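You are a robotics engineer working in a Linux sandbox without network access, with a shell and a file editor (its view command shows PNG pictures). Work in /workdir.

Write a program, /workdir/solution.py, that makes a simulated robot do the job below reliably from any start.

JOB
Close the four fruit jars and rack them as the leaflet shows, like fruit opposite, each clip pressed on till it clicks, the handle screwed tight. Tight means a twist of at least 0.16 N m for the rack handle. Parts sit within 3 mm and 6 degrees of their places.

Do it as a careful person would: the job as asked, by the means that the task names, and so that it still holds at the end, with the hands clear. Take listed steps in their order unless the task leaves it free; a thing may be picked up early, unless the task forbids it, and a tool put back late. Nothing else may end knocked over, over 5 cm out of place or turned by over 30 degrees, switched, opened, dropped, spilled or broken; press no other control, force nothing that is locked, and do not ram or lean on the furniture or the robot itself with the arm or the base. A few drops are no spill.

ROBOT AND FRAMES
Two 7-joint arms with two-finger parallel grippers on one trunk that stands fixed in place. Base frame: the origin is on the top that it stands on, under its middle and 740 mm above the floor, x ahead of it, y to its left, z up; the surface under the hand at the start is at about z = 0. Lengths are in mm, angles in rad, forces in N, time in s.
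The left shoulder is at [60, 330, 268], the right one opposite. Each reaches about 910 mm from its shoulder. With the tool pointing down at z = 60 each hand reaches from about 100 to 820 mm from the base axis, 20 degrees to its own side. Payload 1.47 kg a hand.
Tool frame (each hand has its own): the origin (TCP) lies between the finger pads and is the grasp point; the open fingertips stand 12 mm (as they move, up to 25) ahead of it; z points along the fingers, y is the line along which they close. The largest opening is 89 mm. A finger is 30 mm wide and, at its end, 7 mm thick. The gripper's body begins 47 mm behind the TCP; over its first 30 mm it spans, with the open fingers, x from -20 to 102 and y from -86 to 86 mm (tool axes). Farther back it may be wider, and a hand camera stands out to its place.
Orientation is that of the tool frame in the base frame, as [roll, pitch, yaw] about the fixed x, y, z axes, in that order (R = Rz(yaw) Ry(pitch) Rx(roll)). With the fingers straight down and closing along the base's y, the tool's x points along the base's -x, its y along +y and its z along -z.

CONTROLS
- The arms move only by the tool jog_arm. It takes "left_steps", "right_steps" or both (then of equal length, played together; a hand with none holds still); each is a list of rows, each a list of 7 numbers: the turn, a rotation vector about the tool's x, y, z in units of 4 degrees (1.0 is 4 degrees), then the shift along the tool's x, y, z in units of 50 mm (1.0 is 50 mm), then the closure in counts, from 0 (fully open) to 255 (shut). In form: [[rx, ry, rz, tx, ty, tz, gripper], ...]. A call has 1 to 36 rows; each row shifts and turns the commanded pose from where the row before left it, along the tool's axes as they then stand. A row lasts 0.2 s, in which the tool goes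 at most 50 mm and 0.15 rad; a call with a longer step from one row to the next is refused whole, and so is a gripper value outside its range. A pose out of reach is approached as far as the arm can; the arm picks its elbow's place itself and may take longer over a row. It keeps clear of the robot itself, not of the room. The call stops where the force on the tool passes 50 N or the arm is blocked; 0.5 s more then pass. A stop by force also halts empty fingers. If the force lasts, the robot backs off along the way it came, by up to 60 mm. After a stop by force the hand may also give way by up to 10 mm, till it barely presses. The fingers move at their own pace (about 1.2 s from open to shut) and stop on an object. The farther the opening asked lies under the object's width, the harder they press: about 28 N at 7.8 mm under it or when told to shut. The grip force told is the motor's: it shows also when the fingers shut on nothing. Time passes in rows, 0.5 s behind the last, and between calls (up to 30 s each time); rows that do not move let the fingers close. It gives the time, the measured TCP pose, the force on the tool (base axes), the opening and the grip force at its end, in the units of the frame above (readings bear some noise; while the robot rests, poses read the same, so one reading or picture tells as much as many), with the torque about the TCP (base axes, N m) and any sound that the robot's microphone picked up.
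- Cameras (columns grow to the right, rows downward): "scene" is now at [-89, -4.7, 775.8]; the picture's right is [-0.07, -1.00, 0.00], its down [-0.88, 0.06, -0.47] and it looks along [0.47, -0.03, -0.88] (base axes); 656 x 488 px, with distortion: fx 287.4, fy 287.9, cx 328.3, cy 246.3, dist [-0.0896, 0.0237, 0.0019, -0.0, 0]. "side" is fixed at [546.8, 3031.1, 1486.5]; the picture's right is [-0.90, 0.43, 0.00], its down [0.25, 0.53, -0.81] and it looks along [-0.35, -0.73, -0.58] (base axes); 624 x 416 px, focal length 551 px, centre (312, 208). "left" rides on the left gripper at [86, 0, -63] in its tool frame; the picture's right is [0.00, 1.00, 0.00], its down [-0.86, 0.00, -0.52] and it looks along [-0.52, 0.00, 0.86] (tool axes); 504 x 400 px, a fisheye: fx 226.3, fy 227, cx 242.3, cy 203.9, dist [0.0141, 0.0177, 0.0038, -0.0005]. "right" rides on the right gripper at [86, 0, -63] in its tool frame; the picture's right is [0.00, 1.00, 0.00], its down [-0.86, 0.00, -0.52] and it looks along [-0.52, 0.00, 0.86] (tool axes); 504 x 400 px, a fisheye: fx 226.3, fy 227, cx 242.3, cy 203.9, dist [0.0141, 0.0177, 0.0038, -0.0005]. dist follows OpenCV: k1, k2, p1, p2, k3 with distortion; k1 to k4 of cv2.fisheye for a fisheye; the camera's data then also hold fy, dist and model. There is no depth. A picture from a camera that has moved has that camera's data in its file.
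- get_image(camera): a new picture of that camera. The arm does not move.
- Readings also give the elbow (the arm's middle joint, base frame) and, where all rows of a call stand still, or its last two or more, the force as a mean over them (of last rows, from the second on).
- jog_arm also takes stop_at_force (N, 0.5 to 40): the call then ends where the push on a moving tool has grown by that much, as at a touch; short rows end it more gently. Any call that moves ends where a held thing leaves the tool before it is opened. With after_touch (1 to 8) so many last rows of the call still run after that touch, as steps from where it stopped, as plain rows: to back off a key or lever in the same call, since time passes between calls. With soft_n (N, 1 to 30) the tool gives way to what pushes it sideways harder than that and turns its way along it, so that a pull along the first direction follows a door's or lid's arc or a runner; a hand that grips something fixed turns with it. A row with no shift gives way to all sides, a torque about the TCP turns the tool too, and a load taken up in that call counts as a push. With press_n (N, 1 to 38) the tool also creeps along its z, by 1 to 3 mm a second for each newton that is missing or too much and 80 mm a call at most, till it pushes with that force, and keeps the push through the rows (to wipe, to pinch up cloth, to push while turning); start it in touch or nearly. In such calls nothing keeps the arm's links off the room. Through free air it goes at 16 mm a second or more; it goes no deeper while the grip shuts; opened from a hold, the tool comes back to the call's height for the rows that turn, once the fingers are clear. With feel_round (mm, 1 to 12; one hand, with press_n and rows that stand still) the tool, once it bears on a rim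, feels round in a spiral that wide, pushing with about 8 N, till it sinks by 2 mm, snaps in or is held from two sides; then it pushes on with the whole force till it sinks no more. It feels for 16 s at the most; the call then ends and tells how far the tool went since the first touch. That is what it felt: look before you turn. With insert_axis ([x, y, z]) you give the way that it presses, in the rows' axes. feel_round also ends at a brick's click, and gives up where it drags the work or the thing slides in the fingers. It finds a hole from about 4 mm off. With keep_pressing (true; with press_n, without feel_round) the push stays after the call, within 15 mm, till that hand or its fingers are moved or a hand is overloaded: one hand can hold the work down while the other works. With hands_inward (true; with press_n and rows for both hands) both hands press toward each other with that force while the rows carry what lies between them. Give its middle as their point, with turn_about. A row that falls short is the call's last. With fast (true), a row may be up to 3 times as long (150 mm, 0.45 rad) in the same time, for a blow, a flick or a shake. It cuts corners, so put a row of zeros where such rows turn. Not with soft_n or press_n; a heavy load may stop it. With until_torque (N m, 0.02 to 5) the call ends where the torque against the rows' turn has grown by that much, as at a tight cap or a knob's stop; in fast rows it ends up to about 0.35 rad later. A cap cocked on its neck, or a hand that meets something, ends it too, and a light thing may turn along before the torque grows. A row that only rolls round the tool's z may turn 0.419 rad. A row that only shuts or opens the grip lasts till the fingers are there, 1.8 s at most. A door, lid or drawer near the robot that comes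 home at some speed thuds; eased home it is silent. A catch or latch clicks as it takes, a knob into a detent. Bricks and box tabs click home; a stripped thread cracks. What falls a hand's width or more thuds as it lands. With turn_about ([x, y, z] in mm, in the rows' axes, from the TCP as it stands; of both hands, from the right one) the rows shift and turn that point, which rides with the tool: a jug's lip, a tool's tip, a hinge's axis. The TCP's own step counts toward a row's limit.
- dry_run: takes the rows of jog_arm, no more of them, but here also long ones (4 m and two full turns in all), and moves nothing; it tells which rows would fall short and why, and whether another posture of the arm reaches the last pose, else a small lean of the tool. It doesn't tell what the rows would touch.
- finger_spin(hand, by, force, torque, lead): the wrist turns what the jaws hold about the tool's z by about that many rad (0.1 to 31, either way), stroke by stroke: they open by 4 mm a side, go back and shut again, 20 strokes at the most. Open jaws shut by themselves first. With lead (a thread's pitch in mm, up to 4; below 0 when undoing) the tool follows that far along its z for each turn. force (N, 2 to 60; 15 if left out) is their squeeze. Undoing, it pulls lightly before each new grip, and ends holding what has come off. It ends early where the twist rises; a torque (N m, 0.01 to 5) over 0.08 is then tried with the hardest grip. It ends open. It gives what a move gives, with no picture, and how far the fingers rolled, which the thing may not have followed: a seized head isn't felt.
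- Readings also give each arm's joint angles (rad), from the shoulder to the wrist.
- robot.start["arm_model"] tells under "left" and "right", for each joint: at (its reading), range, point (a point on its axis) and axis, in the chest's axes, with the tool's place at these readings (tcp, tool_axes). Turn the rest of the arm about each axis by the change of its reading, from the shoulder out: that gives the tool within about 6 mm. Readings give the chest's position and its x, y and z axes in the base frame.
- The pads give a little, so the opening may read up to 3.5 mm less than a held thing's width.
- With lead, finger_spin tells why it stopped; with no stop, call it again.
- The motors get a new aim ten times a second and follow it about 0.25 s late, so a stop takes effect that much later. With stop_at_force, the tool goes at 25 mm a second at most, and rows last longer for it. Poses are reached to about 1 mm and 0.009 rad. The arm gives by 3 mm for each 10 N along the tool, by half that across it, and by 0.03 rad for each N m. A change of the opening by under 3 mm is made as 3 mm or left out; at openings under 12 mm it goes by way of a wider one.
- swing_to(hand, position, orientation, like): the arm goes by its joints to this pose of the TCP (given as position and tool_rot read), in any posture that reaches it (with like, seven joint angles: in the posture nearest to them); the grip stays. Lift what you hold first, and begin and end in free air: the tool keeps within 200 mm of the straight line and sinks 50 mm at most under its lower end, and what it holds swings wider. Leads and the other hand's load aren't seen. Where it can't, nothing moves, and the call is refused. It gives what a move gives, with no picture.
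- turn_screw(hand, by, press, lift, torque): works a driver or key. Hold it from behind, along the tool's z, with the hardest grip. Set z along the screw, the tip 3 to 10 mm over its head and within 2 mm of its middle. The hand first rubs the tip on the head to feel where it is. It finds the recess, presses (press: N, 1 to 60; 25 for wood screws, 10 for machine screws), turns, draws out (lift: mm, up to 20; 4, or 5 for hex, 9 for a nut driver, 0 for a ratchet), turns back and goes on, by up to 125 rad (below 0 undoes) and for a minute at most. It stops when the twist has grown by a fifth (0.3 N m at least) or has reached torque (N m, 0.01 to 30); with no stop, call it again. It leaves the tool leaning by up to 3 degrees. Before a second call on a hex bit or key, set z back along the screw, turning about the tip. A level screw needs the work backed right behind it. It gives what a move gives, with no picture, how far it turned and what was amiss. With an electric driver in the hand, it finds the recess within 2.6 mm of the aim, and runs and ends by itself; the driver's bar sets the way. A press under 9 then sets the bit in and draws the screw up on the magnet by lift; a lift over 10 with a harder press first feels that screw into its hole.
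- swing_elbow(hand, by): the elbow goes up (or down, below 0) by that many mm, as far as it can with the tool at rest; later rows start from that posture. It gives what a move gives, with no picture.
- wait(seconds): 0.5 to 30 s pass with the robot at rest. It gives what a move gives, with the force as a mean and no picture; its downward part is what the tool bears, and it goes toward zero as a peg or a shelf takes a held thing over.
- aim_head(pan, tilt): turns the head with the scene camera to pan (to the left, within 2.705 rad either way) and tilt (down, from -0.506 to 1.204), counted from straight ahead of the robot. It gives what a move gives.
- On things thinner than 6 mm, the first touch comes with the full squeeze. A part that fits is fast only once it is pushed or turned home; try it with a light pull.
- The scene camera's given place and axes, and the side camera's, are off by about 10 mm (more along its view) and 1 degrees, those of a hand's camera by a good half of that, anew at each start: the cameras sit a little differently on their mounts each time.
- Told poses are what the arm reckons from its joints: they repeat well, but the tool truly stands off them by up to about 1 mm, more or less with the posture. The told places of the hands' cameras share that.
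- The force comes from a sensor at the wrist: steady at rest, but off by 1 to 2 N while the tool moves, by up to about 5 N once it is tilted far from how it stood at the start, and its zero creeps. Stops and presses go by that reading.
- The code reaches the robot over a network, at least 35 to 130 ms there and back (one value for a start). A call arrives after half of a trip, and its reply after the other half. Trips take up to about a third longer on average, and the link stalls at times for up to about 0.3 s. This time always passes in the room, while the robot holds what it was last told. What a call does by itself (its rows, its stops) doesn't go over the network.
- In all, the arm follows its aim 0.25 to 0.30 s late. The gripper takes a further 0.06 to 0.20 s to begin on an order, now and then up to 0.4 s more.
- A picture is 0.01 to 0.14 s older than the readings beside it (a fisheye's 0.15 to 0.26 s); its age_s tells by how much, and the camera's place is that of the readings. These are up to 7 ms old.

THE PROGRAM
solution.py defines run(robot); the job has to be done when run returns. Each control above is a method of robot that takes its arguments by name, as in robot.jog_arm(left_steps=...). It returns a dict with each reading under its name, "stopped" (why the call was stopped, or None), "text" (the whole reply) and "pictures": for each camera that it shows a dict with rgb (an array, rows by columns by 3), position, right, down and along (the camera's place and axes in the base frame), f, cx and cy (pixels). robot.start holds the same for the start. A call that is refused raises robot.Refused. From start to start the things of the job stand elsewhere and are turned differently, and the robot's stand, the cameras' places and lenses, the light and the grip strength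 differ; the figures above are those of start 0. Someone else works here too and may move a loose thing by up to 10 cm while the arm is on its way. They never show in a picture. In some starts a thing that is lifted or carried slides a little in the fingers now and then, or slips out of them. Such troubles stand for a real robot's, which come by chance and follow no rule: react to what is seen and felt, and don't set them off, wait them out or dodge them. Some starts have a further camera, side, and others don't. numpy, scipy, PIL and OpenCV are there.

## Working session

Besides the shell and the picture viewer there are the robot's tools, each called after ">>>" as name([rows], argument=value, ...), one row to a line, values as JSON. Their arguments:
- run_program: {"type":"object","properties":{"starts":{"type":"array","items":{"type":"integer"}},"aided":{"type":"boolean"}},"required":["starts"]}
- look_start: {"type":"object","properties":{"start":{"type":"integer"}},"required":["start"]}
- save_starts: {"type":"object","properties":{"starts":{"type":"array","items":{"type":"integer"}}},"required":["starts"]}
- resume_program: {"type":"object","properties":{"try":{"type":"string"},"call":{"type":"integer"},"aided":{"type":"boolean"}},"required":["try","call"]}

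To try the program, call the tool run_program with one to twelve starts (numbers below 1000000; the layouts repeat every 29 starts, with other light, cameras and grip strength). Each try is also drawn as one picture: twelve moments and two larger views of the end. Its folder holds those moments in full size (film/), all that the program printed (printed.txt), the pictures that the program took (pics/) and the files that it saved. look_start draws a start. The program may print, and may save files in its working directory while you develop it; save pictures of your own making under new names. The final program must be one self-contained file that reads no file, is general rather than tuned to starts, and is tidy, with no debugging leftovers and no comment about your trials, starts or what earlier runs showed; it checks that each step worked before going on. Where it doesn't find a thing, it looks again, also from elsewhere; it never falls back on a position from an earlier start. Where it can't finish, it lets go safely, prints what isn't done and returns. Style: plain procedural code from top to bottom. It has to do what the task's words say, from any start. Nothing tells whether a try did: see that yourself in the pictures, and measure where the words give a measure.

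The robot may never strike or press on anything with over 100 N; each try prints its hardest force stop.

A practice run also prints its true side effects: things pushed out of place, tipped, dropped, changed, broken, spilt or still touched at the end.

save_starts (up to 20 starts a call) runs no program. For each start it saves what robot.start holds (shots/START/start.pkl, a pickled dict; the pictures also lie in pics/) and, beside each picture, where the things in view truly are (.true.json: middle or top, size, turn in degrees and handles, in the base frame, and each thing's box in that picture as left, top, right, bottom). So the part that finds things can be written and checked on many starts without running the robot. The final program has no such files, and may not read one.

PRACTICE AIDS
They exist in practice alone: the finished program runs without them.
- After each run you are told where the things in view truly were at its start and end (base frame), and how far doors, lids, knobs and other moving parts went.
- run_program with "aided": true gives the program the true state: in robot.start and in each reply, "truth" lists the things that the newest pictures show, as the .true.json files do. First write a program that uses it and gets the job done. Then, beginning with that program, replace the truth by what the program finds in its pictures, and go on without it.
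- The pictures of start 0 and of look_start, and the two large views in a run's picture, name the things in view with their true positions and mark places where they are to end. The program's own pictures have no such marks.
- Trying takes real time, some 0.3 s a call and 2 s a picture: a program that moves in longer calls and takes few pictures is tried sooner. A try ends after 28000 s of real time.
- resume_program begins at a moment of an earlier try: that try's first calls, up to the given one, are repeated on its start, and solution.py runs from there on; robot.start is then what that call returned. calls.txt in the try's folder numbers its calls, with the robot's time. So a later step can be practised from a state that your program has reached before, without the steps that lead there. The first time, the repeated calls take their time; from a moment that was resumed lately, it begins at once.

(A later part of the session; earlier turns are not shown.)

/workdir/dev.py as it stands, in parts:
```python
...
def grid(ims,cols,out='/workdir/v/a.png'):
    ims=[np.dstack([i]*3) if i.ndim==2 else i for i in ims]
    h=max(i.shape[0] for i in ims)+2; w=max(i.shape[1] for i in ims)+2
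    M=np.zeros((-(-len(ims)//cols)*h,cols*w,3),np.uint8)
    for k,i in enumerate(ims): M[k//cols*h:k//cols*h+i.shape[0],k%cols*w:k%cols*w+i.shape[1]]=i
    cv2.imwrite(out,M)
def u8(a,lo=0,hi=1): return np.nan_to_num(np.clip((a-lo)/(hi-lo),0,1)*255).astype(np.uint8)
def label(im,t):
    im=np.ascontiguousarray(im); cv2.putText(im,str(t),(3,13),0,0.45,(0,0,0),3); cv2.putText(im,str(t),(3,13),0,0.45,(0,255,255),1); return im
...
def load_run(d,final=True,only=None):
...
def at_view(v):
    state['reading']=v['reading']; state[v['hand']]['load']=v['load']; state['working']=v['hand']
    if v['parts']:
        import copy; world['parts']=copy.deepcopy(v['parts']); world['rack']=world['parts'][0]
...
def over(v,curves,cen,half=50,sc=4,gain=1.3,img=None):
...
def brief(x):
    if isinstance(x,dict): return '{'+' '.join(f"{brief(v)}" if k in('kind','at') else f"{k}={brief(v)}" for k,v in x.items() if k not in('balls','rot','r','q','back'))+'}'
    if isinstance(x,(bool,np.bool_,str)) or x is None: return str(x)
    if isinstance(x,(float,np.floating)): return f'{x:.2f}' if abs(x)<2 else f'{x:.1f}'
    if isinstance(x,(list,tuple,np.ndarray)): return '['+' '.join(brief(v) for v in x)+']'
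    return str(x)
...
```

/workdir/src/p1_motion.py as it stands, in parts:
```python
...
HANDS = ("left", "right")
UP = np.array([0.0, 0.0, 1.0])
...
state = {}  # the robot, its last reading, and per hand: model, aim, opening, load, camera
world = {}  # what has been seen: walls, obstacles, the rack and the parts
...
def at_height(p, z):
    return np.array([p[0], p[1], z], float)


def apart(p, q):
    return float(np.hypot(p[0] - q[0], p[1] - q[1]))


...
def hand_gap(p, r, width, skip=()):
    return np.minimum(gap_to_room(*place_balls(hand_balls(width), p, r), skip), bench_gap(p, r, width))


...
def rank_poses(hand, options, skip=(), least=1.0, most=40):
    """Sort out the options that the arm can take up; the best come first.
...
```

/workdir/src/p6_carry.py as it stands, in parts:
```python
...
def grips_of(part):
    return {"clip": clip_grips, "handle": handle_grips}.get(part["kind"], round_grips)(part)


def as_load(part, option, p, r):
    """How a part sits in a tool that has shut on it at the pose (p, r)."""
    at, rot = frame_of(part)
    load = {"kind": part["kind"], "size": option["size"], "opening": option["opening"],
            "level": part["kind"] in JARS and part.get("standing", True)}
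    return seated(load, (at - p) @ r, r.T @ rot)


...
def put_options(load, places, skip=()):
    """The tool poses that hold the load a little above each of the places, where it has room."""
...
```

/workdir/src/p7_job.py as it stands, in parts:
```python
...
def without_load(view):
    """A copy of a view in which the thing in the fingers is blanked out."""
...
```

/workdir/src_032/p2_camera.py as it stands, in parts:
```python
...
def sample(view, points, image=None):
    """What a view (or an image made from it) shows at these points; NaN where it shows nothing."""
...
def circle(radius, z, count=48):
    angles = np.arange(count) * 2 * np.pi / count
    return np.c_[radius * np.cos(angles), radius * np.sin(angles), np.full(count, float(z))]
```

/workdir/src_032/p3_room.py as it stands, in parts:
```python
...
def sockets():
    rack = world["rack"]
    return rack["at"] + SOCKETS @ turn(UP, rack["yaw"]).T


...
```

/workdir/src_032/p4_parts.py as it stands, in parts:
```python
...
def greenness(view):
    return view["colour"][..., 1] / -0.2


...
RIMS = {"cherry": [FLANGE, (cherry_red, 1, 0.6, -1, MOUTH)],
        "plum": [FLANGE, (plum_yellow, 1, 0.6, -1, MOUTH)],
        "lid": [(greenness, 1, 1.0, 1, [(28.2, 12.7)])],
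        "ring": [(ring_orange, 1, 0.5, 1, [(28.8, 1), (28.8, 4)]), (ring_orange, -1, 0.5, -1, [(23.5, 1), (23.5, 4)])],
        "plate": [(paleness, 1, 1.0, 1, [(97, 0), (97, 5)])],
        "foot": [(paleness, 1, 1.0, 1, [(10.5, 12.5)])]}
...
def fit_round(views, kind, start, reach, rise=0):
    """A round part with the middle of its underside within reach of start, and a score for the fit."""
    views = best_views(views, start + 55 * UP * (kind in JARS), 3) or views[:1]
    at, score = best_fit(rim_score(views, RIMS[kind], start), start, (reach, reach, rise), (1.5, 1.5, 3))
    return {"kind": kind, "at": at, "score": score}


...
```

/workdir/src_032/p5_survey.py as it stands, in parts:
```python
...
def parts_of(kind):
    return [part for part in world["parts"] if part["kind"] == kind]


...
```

View /workdir/v/a.png

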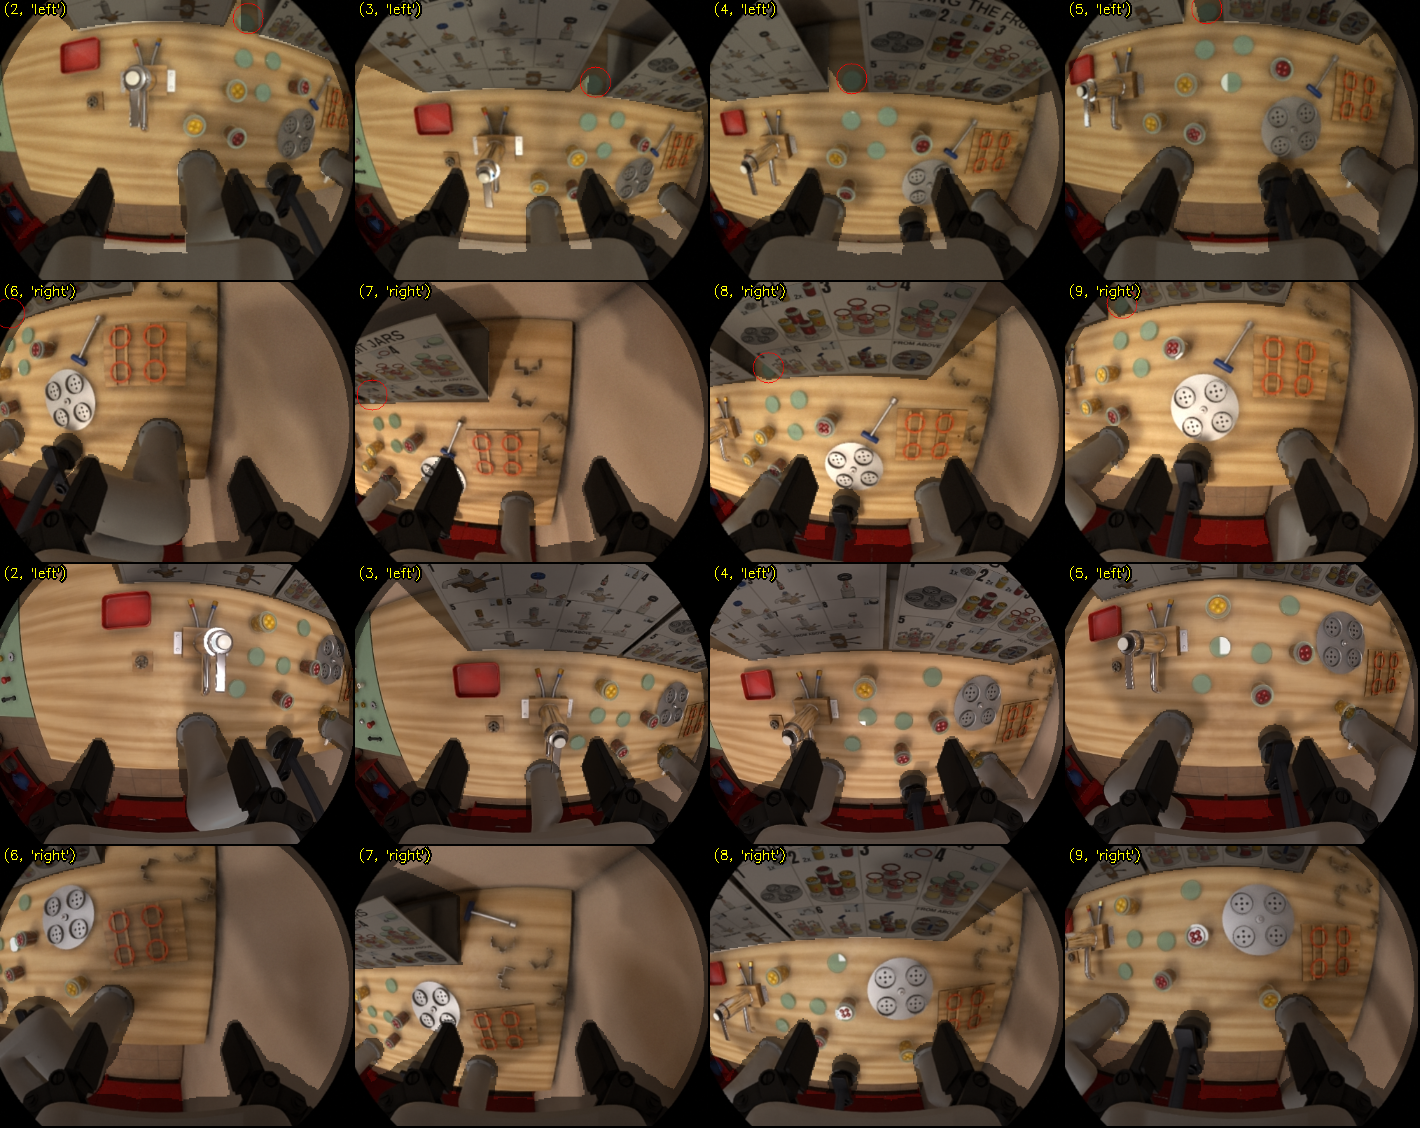

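```bash
cd /workdir
cat > t41.py <<'E'
exec(open('dev.py').read())
ims=[]
V=load_run('032_start17',only=lambda n,e:43<=n<=50)
for v in V:
    at_view(v); c=np.array([285.2,-8.3,70.]) if v['n']>43 else np.array([210,-271,16.])
    ims.append(label(over(v,[],c,half=55,sc=3),(v['n'],v['tag'][-22:])))
    print(v['n'],[(t['centre'],t.get('tilt')) for t in v['truth'] or [] if 'ring' in t['name'] and apart(t['centre'],c)<60])
grid(ims,4)
E
python3 t41.py; sed -n '/ck9 /,/ck12/p' runs/032_start2/trace.txt | head -30 | cut -c1-200; cat t27a.txt t27b.txt | grep '!' | cut -c1-420
```

```text
43 [([210.0, -270.0, 18.0], 0)]
44 [([288.0, -5.0, 165.0], 4)]
45 [([289.0, -4.0, 75.0], 13)]
46 [([289.0, -4.0, 75.0], 13)]
47 [([289.0, -4.0, 75.0], 13)]
48 [([289.0, -4.0, 75.0], 13)]
49 [([289.0, -4.0, 75.0], 13)]
50 [([289.0, -3.0, 75.0], 13)]
== ck9 408.6 add_round ('lid', 0)
409 v56 plan_pick (lid True (right {size: 56.8 opening: 76 cost: 1.32} tilt 0)) [0.6s]
416 v57 see_again ({lid [259.6 125.7 0.0] s0.85} -> {lid [260.3 124.3 0.0] s0.8}) [0.0s]
428 v57 pick ({lid size: 56.8 opening: 76 [0.6 0.2 23.2]} 56.7) [0.1s]
432 v58 see_rack (True {rack [390.2 -290.2 0.0] yaw: 0.45}) [0.1s]
443 v58 touch_down ([434.7 -245.8 71.0] high -0.1) [0.0s]
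446 v59 check_seat  [0.0s]
== ck10 446.4 add_round ('lid', 1)
446 v59 plan_pick (lid True (right {size: 56.8 opening: 76 cost: 1.62} tilt 0)) [0.6s]
455 v60 see_again ({lid [481.6 -1.7 0.0] s0.87} -> {lid [481.6 -3.6 0.0] s0.78}) [0.0s]
463 pick TROUBLE the fingers landed on the lid
463 RETRY the fingers landed on the lid
465 v60 plan_pick (lid True (right {size: 56.8 opening: 76 cost: 2.01} tilt 0)) [0.5s]
469 v61 see_again ({lid [234.6 -87.3 0.0] s0.84} -> {lid [234.1 -88.6 0.0] s0.76}) [0.0s]
480 v61 pick ({lid size: 56.8 opening: 76 [0.3 -0.3 23.4]} 57.1) [0.1s]
482 v62 see_rack (True {rack [389.8 -289.3 0.0] yaw: 0.45}) [0.1s]
492 v62 touch_down ([345.4 -245.0 71.0] high -0.2) [0.1s]
496 v63 check_seat  [0.0s]
== ck11 495.5 add_round ('lid', 2)
496 v63 plan_pick (lid True (left {size: 56.8 opening: 76 cost: 2.81} tilt 15)) [0.9s]
510 v64 see_again ({lid [195.7 -264.2 0.0] s0.83} -> {lid [193.3 -265.3 0.0] s0.82}) [0.0s]
522 v64 pick ({lid size: 56.8 opening: 76 [-10.4 0.3 24.3]} 57.1) [0.2s]
524 v65 see_rack (True {rack [389.5 -289.3 0.0] yaw: 0.68}) [0.1s]
534 v65 touch_down ([345.8 -333.8 71.0] high 0.1) [0.1s]
545 check_seat TROUBLE the lid doesn't sit right
545 RETRY the lid doesn't sit right
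545 v69 plan_pick (lid False (left {size: 56.8 opening: 76 cost: 2.84} tilt 15)) [0.5s]
552 v70 see_again ({lid [341.3 -328.1 78.4] s0.35} -> {lid [345.0 -334.3 78.4] s0.41}) [0.0s]
562 pick TROUBLE the lid isn't between the fingers
562 RETRY the lid isn't between the fingers
1 [361.0 -37.0] |r0=r0 r0=r0 r0=r0 r0=r0 |r0=r0 l0=l0 l0=l0 l0=l0 |l30=l30 l0=l0 l0=l0 l0=l0 |l0>l0l0>l0l0>l0l0>l0l0>l0l0>l0[!clip0 the clip can't be brought to its place] l0>l0l0>l0l0>l0l0>l0l0>l0l0>l0[!clip1 the clip can't be brought to its place] l0>l0l0>l0l0>l0l0>l0l0>l0l0>l0[!clip2 the clip can't be brought to its place] l0=l0 |l0=l0  37s
```

View /workdir/v/a.png

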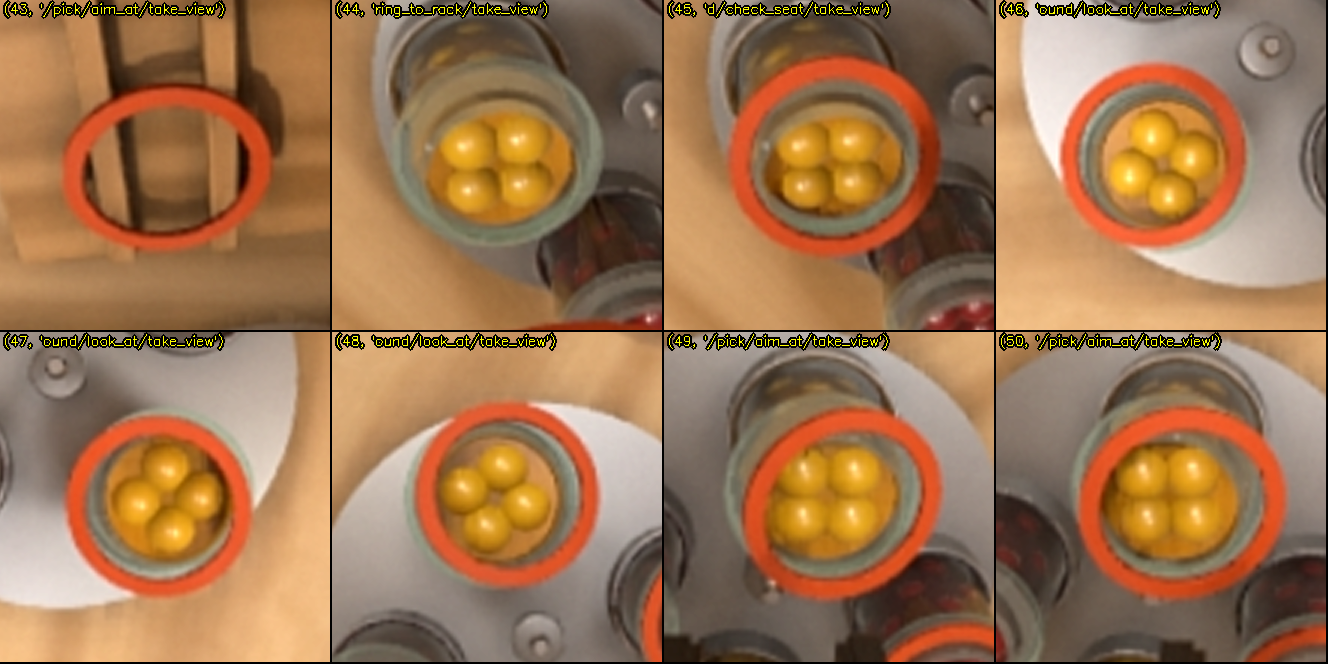

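```bash
cd /workdir && cat > t42.py <<'E'
exec(open('dev.py').read())
ims=[]
V=load_run('032_start2',only=lambda n,e:65<=n<=69 or n in(58,59))
for v in V:
    at_view(v); c=np.array([345.8,-333.8,71.]) if v['n']>60 else np.array([434.7,-245.8,71.])
    f=fit_round([v],'lid',c,6)
    ims.append(label(over(v,[f['at']+circle(28.2,12.7)],c+10*UP,half=55,sc=2.6),(v['n'],brief(f['at']-c),brief(f['score']))))
    ims.append(over(v,[],c+10*UP,half=55,sc=2.6,img=u8(greenness(v),0,2),gain=1))
    print(v['n'],v['hand'],[(t['centre'],t.get('tilt')) for t in v['truth'] or [] if 'lid' in t['name'] and apart(t['centre'],c)<60])
grid(ims[::2]+ims[1::2],len(V))
E
python3 t42.py; python3 ev.py 032_start2 | head; cat t27a.txt t27b.txt | grep '!' | cut -c1-620;  cat t27a.txt t27b.txt | wc -l
```

```text
58 right [([435.0, -245.0, 78.0], 0)]
59 right [([435.0, -245.0, 78.0], 0)]
65 left [([345.0, -334.0, 78.0], 0)]
66 left [([345.0, -334.0, 78.0], 0)]
67 left [([345.0, -334.0, 78.0], 0)]
68 left [([345.0, -334.0, 78.0], 0)]
69 left [([345.0, -334.0, 78.0], 0)]
# 032_start2
  460s traced/add_round/pick/settle MOVED glass lid [482  -4   7]->[468  66   7] yaw -1.0 tilt 0 tcp [481  -3  31]
  632s /add_round/seat_load/touch_down/feel lid slid [ -1.  -1. -14.] tilt 0 w 57.1 z 112
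  632s /add_round/seat_load/touch_down/feel MOVED glass lid [ 347 -334   97]->[ 346 -334   92] yaw 0.0 tilt 0 tcp [ 348 -337  112]
  633s raced/add_round/seat_load/touch_down lid slid [ 1.  1. 14.] tilt 0 w 57.1 z 117
  638s /add_round/seat_load/touch_down/feel lid slid [ -3.  -1. -14.] tilt 0 w 57.1 z 112
  639s raced/add_round/seat_load/touch_down lid slid [ 4.  1. 14.] tilt 0 w 57.1 z 117
  643s /add_round/seat_load/touch_down/feel lid slid [ -3.  -1. -14.] tilt 0 w 57.1 z 112
  644s raced/add_round/seat_load/touch_down lid slid [ 3.  1. 14.] tilt 0 w 57.1 z 117
  648s /add_round/seat_load/touch_down/feel lid slid [ -0.  -1. -14.] tilt 0 w 57.1 z 112
10 [389.0 -290.0] |r0=r0 r0=r0 l15=l15 l15=l15 |r0=r0 r0=r0 r0=r0 r0=r0 |r0=r0 r0=r0 r0=r0 l15=l15 |l22>l68l0=l0 r0>r0r30>r60r0=r0 [!clip2 no hand can take the clip] r0=r0 |r0=r0  15s
1 [361.0 -37.0] |r0=r0 r0=r0 r0=r0 r0=r0 |r0=r0 l0=l0 l0=l0 l0=l0 |l30=l30 l0=l0 l0=l0 l0=l0 |l0>l0l0>l0l0>l0l0>l0l0>l0l0>l0[!clip0 the clip can't be brought to its place] l0>l0l0>l0l0>l0l0>l0l0>l0l0>l0[!clip1 the clip can't be brought to its place] l0>l0l0>l0l0>l0l0>l0l0>l0l0>l0[!clip2 the clip can't be brought to its place] l0=l0 |l0=l0  37s
11
```

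View /workdir/v/a.png

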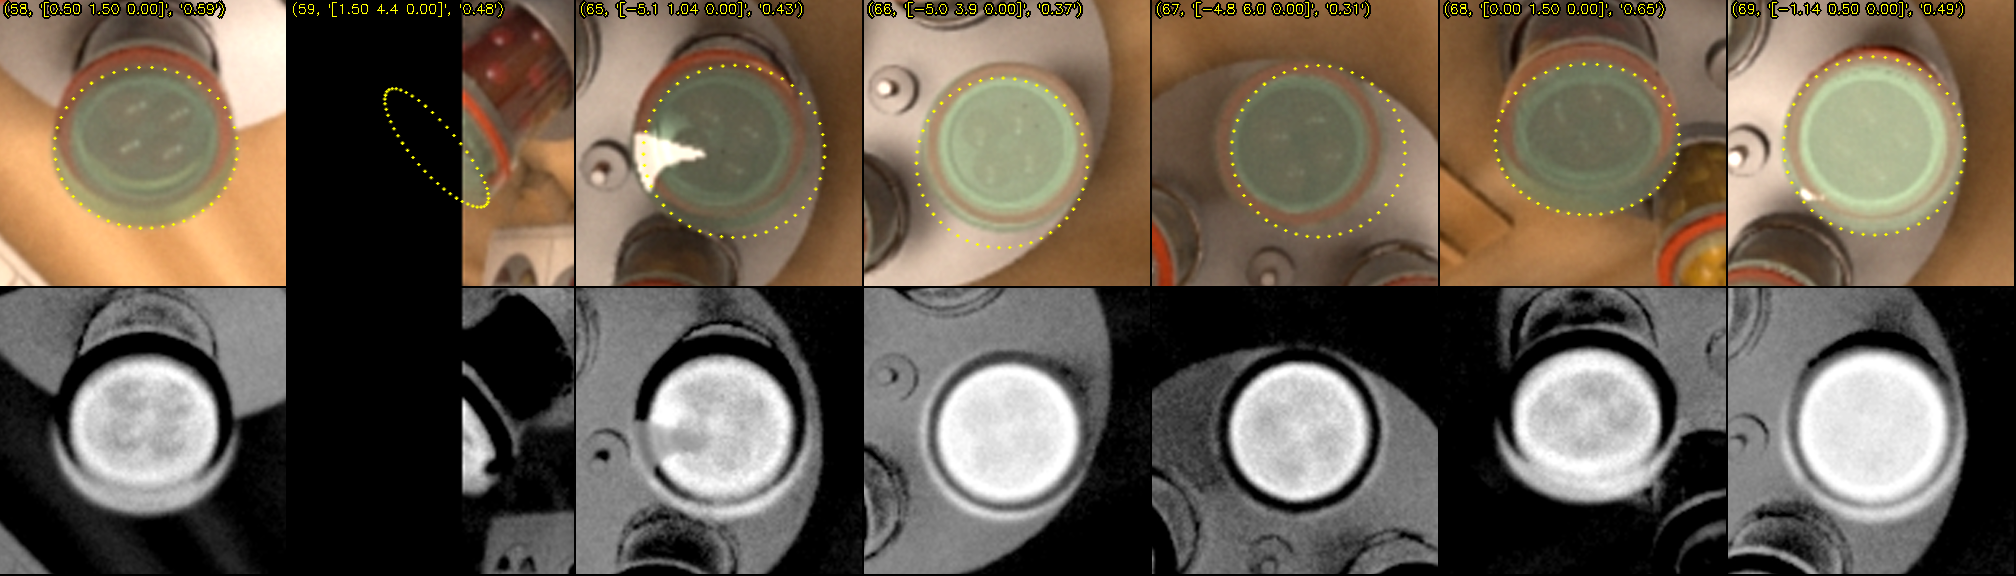

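```bash
cd /workdir
cat t27a.txt t27b.txt | cut -c1-330 | sort -n; cat d3.py
```

```text
0 [414.0 -76.0] |r15=r15 r0=r0 r0=r0 r0=r0 |r0=r0 r0=r0 r0=r0 r0=r0 |r0=r0 r0=r0 r0=r0 r0=r0 |r15>r15r30>r60r0=r0 r40F>r50r0=r0 r30>r30r22>r68r0=r0 r0=r0 |r0=r0  18s
1 [361.0 -37.0] |r0=r0 r0=r0 r0=r0 r0=r0 |r0=r0 l0=l0 l0=l0 l0=l0 |l30=l30 l0=l0 l0=l0 l0=l0 |l0>l0l0>l0l0>l0l0>l0l0>l0l0>l0[!clip0 the clip can't be brought to its place] l0>l0l0>l0l0>l0l0>l0l0>l0l0>l0[!clip1 the clip can't be brought to its place] l0>l0l0>l0l0>l0l0>l0l0>l0l0>l0[!clip2 the clip can't be brought to its place] l0
2 [389.0 -290.0] |r0=r0 r0=r0 r0=r0 r0=r0 |r0=r0 r0=r0 r0=r0 r0=r0 |r0=r0 r0=r0 r0=r0 l15=l15 |r30>r60r0=r0 r15>r15r30>r60r0=r0 r22>r68r0=r0 r0=r0 |r0=r0  15s
3 [292.0 -285.0] |r0=r0 r15=r15 l0=l0 l0=l0 |r0=r0 r0=r0 r0=r0 r0=r0 |r0=r0 r0=r0F r15=r15 r0=r0 |r30>r60r0=r0 r30>r30r30>r60r0=r0 r22>r68r0=r0F r0=r0 |r0=r0  14s
4 [354.0 -206.0] |r0=r0 r15=r15 l0=l0 l0=l0 |l0=l0 r0=r0 r0=r0 r0=r0 |r0=r0 r0=r0 r0=r0 r0=r0 |r0=r0 l15>l15l22>l68l0=l0 r22>r68r0=r0 r0=r0 |r0=r0  14s
5 [419.0 -271.0] |r0=r0 r0=r0 r0=r0 l15=l15 |r0=r0 r0=r0 r0=r0 r0=r0 |r0=r0 r0=r0 r0=r0 r0=r0 |r22F>r68r0=r0 r15>r15l30>l60l0=l0 r15>r15l30>l60r0=r0 r0=r0 |r0=r0  18s
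6 [371.0 -41.0] |r15=r15 r0=r0 r0=r0 r0=r0 |r0=r0 r0=r0 l0=l0 l0=l0 |l0=l0 l0=l0 r0=r0 r0=r0 |r30>r60r0=r0 l22>l68l0=l0 l40>l40l30>l60l0=l0 l0=l0 |l0=l0  17s
7 [185.0 -46.0] |r0=r0 r0=r0 r15=r15 r0=r0 |r0=r0 r0=r0 l0=l0 l0=l0 |l0=l0 l15=l15 l0=l0 l0=l0 |r0>r0r30>r60r0=r0 r30>r30r22>r68r0=r0 r15>r15r30>r60l0=l0 l0=l0 |l0=l0  18s
8 [300.0 -46.0] |r30=r30 r0=r0 r0=r0 r0=r0 |r0=r0 l0=l0 l0=l0 l0=l0 |l15=l15 l0=l0 l0=l0 l0=l0 |l0>l0l30>l60l0=l0 l0>l0l30>l60l0=l0 r22>r68r0=r0 r0=r0 |r0=r0  18s
9 [365.0 -202.0] |r0=r0 r0=r0 r15=r15 r0=r0 |l0=l0 r0=r0 r0=r0 r0=r0 |r0=r0 r0=r0 r0=r0 r0=r0 |r0=r0 r15>r15r30>r60r0=r0 r22>r68r0=r0 r0=r0 |r0=r0  15s
10 [389.0 -290.0] |r0=r0 r0=r0 l15=l15 l15=l15 |r0=r0 r0=r0 r0=r0 r0=r0 |r0=r0 r0=r0 r0=r0 l15=l15 |l22>l68l0=l0 r0>r0r30>r60r0=r0 [!clip2 no hand can take the clip] r0=r0 |r0=r0  15s
11 [418.0 -109.0] |r15=r15 r0=r0 r0=r0 r0=r0 |r0=r0 r0=r0 r0=r0 r0=r0 |r0=r0 r15=r15 r0=r0 r0=r0 |r30>r60r0=r0 r22>r68r0=r0 r30>r60r0=r0 r0=r0 |r0=r0  14s
12 [382.0 -304.0] |r0=r0 r0=r0 l15=l15 l15=l15 |r0=r0 r0=r0 r0=r0 r0=r0 |r0=r0 r0=r0 r0=r0 r0=r0 |r30>r30l30>l60l0=l0 r15>r15r30>r60r0=r0 r15>r75r0=r0 r0=r0 |r0=r0  18s
13 [355.0 -59.0] |r0=r0 r0=r0 r0=r0 r0=r0 |r0=r0 r0=r0 l0=l0 l0=l0 |l15=l15 l0=l0 r0=r0 r0=r0 |r0=r0 r0>r0r30>r60r0=r0 r30>r30r22>r68r0=r0 r0=r0 |r0=r0  17s
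14 [426.0 -86.0] |r0=r0 r0=r0 r0=r0 r0=r0 |r0=r0 r0=r0 r0=r0 r0=r0 |r15=r15 r0=r0 r0=r0 r0=r0 |r30>r60r0=r0 r22>r68r0=r0 r0>r0r30>r60r0=r0 r0=r0 |r0=r0  15s
16 [234.0 -94.0] |r15=r15 r0=r0 r0=r0 r0=r0 |r0=r0 r0=r0 r0=r0 r0=r0 |r30=r30 r0=r0 r0=r0 r0=r0 |r22>r68r0=r0 r0>r0r30>r60r0=r0 r15>r75r0=r0 r0=r0 |r0=r0  14s
np.set_printoptions(precision=1,suppress=True,linewidth=200)
_mr=make_room
def make_room(part):
    print(brief(part),world['bench']['edge'],brief(world['bench']['side']),world['bench']['foot'],[brief(p) for p in world['parts'] if p['kind'] in('clip','board')],brief(world['rack']))
    G=grips_of(part); R=[]
    for x in G:
        g=hand_gap(x['p'][None],x['r'][None],x['opening'],[part])[0]
        R.append((g,np.degrees(np.arccos(-x['r'][2,2])).round(),x['size'],x['opening'],[len(postures(h,x['p'][None],x['r'][None])[0]) for h in HANDS],[len(rank_poses(h,[x],[part],-6)) for h in HANDS]))
    for r in sorted(R,key=lambda r:-r[0])[:8]: print(brief(r))
    _mr(part)
```

```bash
cd /workdir && cat > d4.py <<'E'
np.set_printoptions(precision=1,suppress=True,linewidth=200)
_pm=plan_move
def plan_move(part,places):
    if part['kind']=='clip':
        print(brief(part),state['working'],brief(world['rack']),world['bench'],[brief(p) for p in parts_of('clip')])
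        o=grips_of(part)[0]; load=as_load(part,o,o['p'],o['r']); P=put_options(load,places,[part]); print(len(P))
        for x in P:
            print('gap',hand_gap(x['p'][None],x['r'][None],x['opening'],[part]),[len(rank_poses(h,[x],[part])) for h in HANDS])
        for x in grips_of(part)[:2]: print('grip',hand_gap(x['p'][None],x['r'][None],x['opening'],[part]),[len(rank_poses(h,[x],[part])) for h in HANDS])
        global N; N=globals().get('N',0)+1
        if N>1: sys.exit()
    return _pm(part,places)
E
DBG=d4.py python3 t27.py 1 | cut -c1-700
```

```text
{clip [130.7 -43.8 0.00] yaw=104.0 standing=False} left {rack [361.0 -37.0 0.00] yaw=8.0 stacks=[[cherry ring lid] [plum ring lid] [cherry ring lid] [plum ring lid]]} {'side': array([ 0., -1.,  0.]), 'edge': np.float64(487.0), 'ahead': array([1., 0., 0.]), 'foot': np.float64(498.0), 'leaflets': [(np.float64(-250.0), np.float64(176.0)), (np.float64(275.0), np.float64(986.0))]} ['{clip [130.7 -43.8 0.00] yaw=104.0 standing=False}', '{clip [531.7 -380.0 0.00] yaw=-21.0 standing=False}', '{clip [432.8 -268.3 0.00] yaw=-166.0 standing=False}']
2
gap [-30.7] [0, 0]
gap [10.2] [7, 6]
grip [-15.1] [0, 0]
grip [-15.1] [0, 0]
{clip [156.1 -43.8 0.00] yaw=-226.0 standing=False} left {rack [361.0 -37.0 0.00] yaw=8.0 stacks=[[cherry ring lid] [plum ring lid] [cherry ring lid] [plum ring lid]]} {'side': array([ 0., -1.,  0.]), 'edge': np.float64(487.0), 'ahead': array([1., 0., 0.]), 'foot': np.float64(498.0), 'leaflets': [(np.float64(-250.0), np.float64(176.0)), (np.float64(275.0), np.float64(986.0))]} ['{clip [531.7 -380.0 0.00] yaw=-21.0 standing=False}', '{clip [432.8 -268.3 0.00] yaw=-166.0 standing=False}', '{clip [156.1 -43.8 0.00] yaw=-226.0 standing=False}']
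2
gap [-30.7] [0, 0]
gap [10.2] [7, 6]
grip [14.2] [0, 0]
grip [14.2] [0, 0]
```

```bash
cd /workdir && ls runs | tr '\n' ' ' | cut -c1-1500; cat > t43.py <<'E'
exec(open('dev.py').read())
# closed-jar models, on the views taken with a clip over the rack
M={'lid':RIMS['lid'],
 'in':[(greenness,1,1.0,-1,[(23.5,-1.5),(23.5,1.5)])],
 'in2':[(greenness,1,1.0,-1,[(23.0,-2.5),(23.0,0.5)])],
 'both':[(greenness,1,0.6,-1,[(23.5,-1.5),(23.5,1.5)]),(greenness,1,0.4,1,[(28.2,12.7)])],
 'both2':[(greenness,1,0.7,-1,[(23.0,-2.5),(23.0,0.5)]),(greenness,1,0.3,1,[(28.2,12.7)])]}
E={k:[] for k in M}
for d in sys.argv[1:]:
    V=load_run(d,only=lambda n,e:('add_clip/bring_to_rack/take' in e['tag']) or ('check_seat' in e['tag'] and e['parts'][0]['stacks'][3][1:]))
    for v in V:
        at_view(v)
        if v['load']: v=without_load(v)
        p=v['pose'][0]+v['pose'][1]@(v['load']['at'] if v['load'] else 0*UP)
        T=[t for t in v['truth'] or [] if t['name']=='glass lid' and 75<t['centre'][2]<81]
        if not T: continue
        t=min(T,key=lambda t:apart(t['centre'],p)); c=at_height(t['centre'],71)
        if apart(c,p)>120: continue
        row=[]
        for k,m in M.items():
            RIMS['x']=m; f=fit_round([v],'x',c+(1,-1,0),6); E[k].append([*(f['at']-c)[:2],f['score'],bool(v['load'])])
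for k,e in E.items():
    e=np.array(e)
    for l in (1,0):
        x=e[e[:,3]==l]; r=np.hypot(x[:,0],x[:,1]); print(k,l,len(x),'err',np.percentile(r,[50,90,100]).round(1),'score',np.percentile(x[:,2],[0,10,50]).round(2))
E
python3 t43.py 031_start0 032_start6 032_start9 032_start15 032_start2 032_start7 032_start3 2>&1 | tail -12
```

```text
002_start1 004_start0 005_start0 006_start0 007_start0 008_start0 009_start0 010_start0 011_start0 012_start0 013_start0 014_start0 015_start0 016_start0 017_start0 018_start0 019_start0 020_start0 021_start0 022_start0 023_start0 024_start12 024_start14 024_start4 024_start5 025_start0 026_start0 027_start0 028_start0 029_start0 029_start14 029_start5 030_start5 031_start0 031_start1 031_start2 031_start3 031_start4 031_start6 032_start1 032_start10 032_start13 032_start15 032_start17 032_start2 032_start28 032_start3 032_start4 032_start6 032_start7 032_start9 033_start2 034_start2 035_start3 
lid 1 16 err [1.2 1.7 1.9] score [0.46 0.47 0.57]
lid 0 26 err [1.2 1.8 5.8] score [0.37 0.46 0.59]
in 1 16 err [1.6 2.8 3. ] score [0.53 0.55 0.71]
in 0 26 err [1.4 2.6 2.8] score [0.54 0.58 0.66]
in2 1 16 err [1.9 3.2 5.2] score [0.46 0.5  0.6 ]
in2 0 26 err [1.8 2.7 4.9] score [0.48 0.51 0.57]
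both 1 16 err [1.3 2.1 2.6] score [0.5  0.55 0.65]
both 0 26 err [1.3 2.  2.6] score [0.53 0.57 0.62]
both2 1 16 err [1.3 2.2 3. ] score [0.44 0.49 0.6 ]
both2 0 26 err [1.5 2.3 2.9] score [0.47 0.52 0.56]
```

```bash
cd /workdir && python3 - <<'E'
import re
s=open('t43.py').read()
a=s.index("M={"); b=s.index("E={k")
s=s[:a]+"""M={'lid':RIMS['lid']}
for r,z0,z1 in ((23.5,0,3),(23.5,1.5,4.5),(24.5,-1.5,1.5),(24.5,0,3)):
  for w in (1,0.4):
    M[f'{r} {z0} {w}']=[(greenness,1,w,-1,[(r,z0),(r,z1)]),(greenness,1,1-w,1,[(28.2,12.7)])]
"""+s[b:]
s=s.replace("for l in (1,0):","for l in (2,):").replace("e[:,3]==l","e[:,3]<l")
open('t43b.py','w').write(s)
E
python3 t43b.py 031_start0 032_start6 032_start9 032_start15 032_start2 032_start7 032_start3 2>&1 | tail -12; cat t27a.txt t27b.txt | sort -n | tail -n +16| cut -c1-330 | grep '!'
```

```text
lid 2 42 err [1.2 1.8 5.8] score [0.37 0.47 0.58]
23.5 0 1 2 42 err [1.4 2.3 3.3] score [0.55 0.6  0.7 ]
23.5 0 0.4 2 42 err [1.2 2.  2.3] score [0.41 0.53 0.62]
23.5 1.5 1 2 42 err [1.4 2.8 3.7] score [0.58 0.62 0.73]
23.5 1.5 0.4 2 42 err [1.2 2.2 2.6] score [0.42 0.54 0.63]
24.5 -1.5 1 2 42 err [1.2 2.3 3. ] score [0.64 0.67 0.78]
24.5 -1.5 0.4 2 42 err [1.2 1.9 2. ] score [0.44 0.57 0.65]
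24.5 0 1 2 42 err [1.2 2.  3.6] score [0.65 0.69 0.79]
24.5 0 0.4 2 42 err [1.2 1.9 2.1] score [0.43 0.57 0.66]
```

```bash
cd /workdir && cat t27a.txt t27b.txt | sort -n | tail -n +16| cut -c1-330 | grep '!'; cat t27a.txt t27b.txt | wc -l; cat > t44.py <<'E'
exec(open('dev.py').read())
R={0:[],1:[]}
disc=np.concatenate([circle(r,6,12) for r in (4,9,13)])
for d in sys.argv[1:]:
    V=load_run(d,only=lambda n,e:('bring_to_rack/take' in e['tag'] or 'check_seat' in e['tag']) and e['parts'][0]['stacks'][3][1:])
    for v in V:
        at_view(v)
        if v['load']: v=without_load(v)
        for s in sockets():
            if np.linalg.norm(v['place']-s-70*UP)>260: continue
            lid=any(t['name']=='glass lid' and 75<t['centre'][2]<81 and apart(t['centre'],s)<6 for t in v['truth'])
            g=sample(v,at_height(s,71)+disc,greenness(v))
            if np.isfinite(g).mean()>0.7: R[lid].append(np.mean(g[np.isfinite(g)]>0.7))
for k,r in R.items(): print(k,len(r),np.percentile(r,[0,2,10,50,90,98,100]).round(2))
E
python3 t44.py 031_start0 032_start6 032_start9 032_start15 032_start7 032_start3 2>&1 | tail -12
```

```text
29
0 78 [0.   0.   0.   0.   0.03 0.2  1.  ]
1 124 [0.58 0.6  0.7  1.   1.   1.   1.  ]
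```

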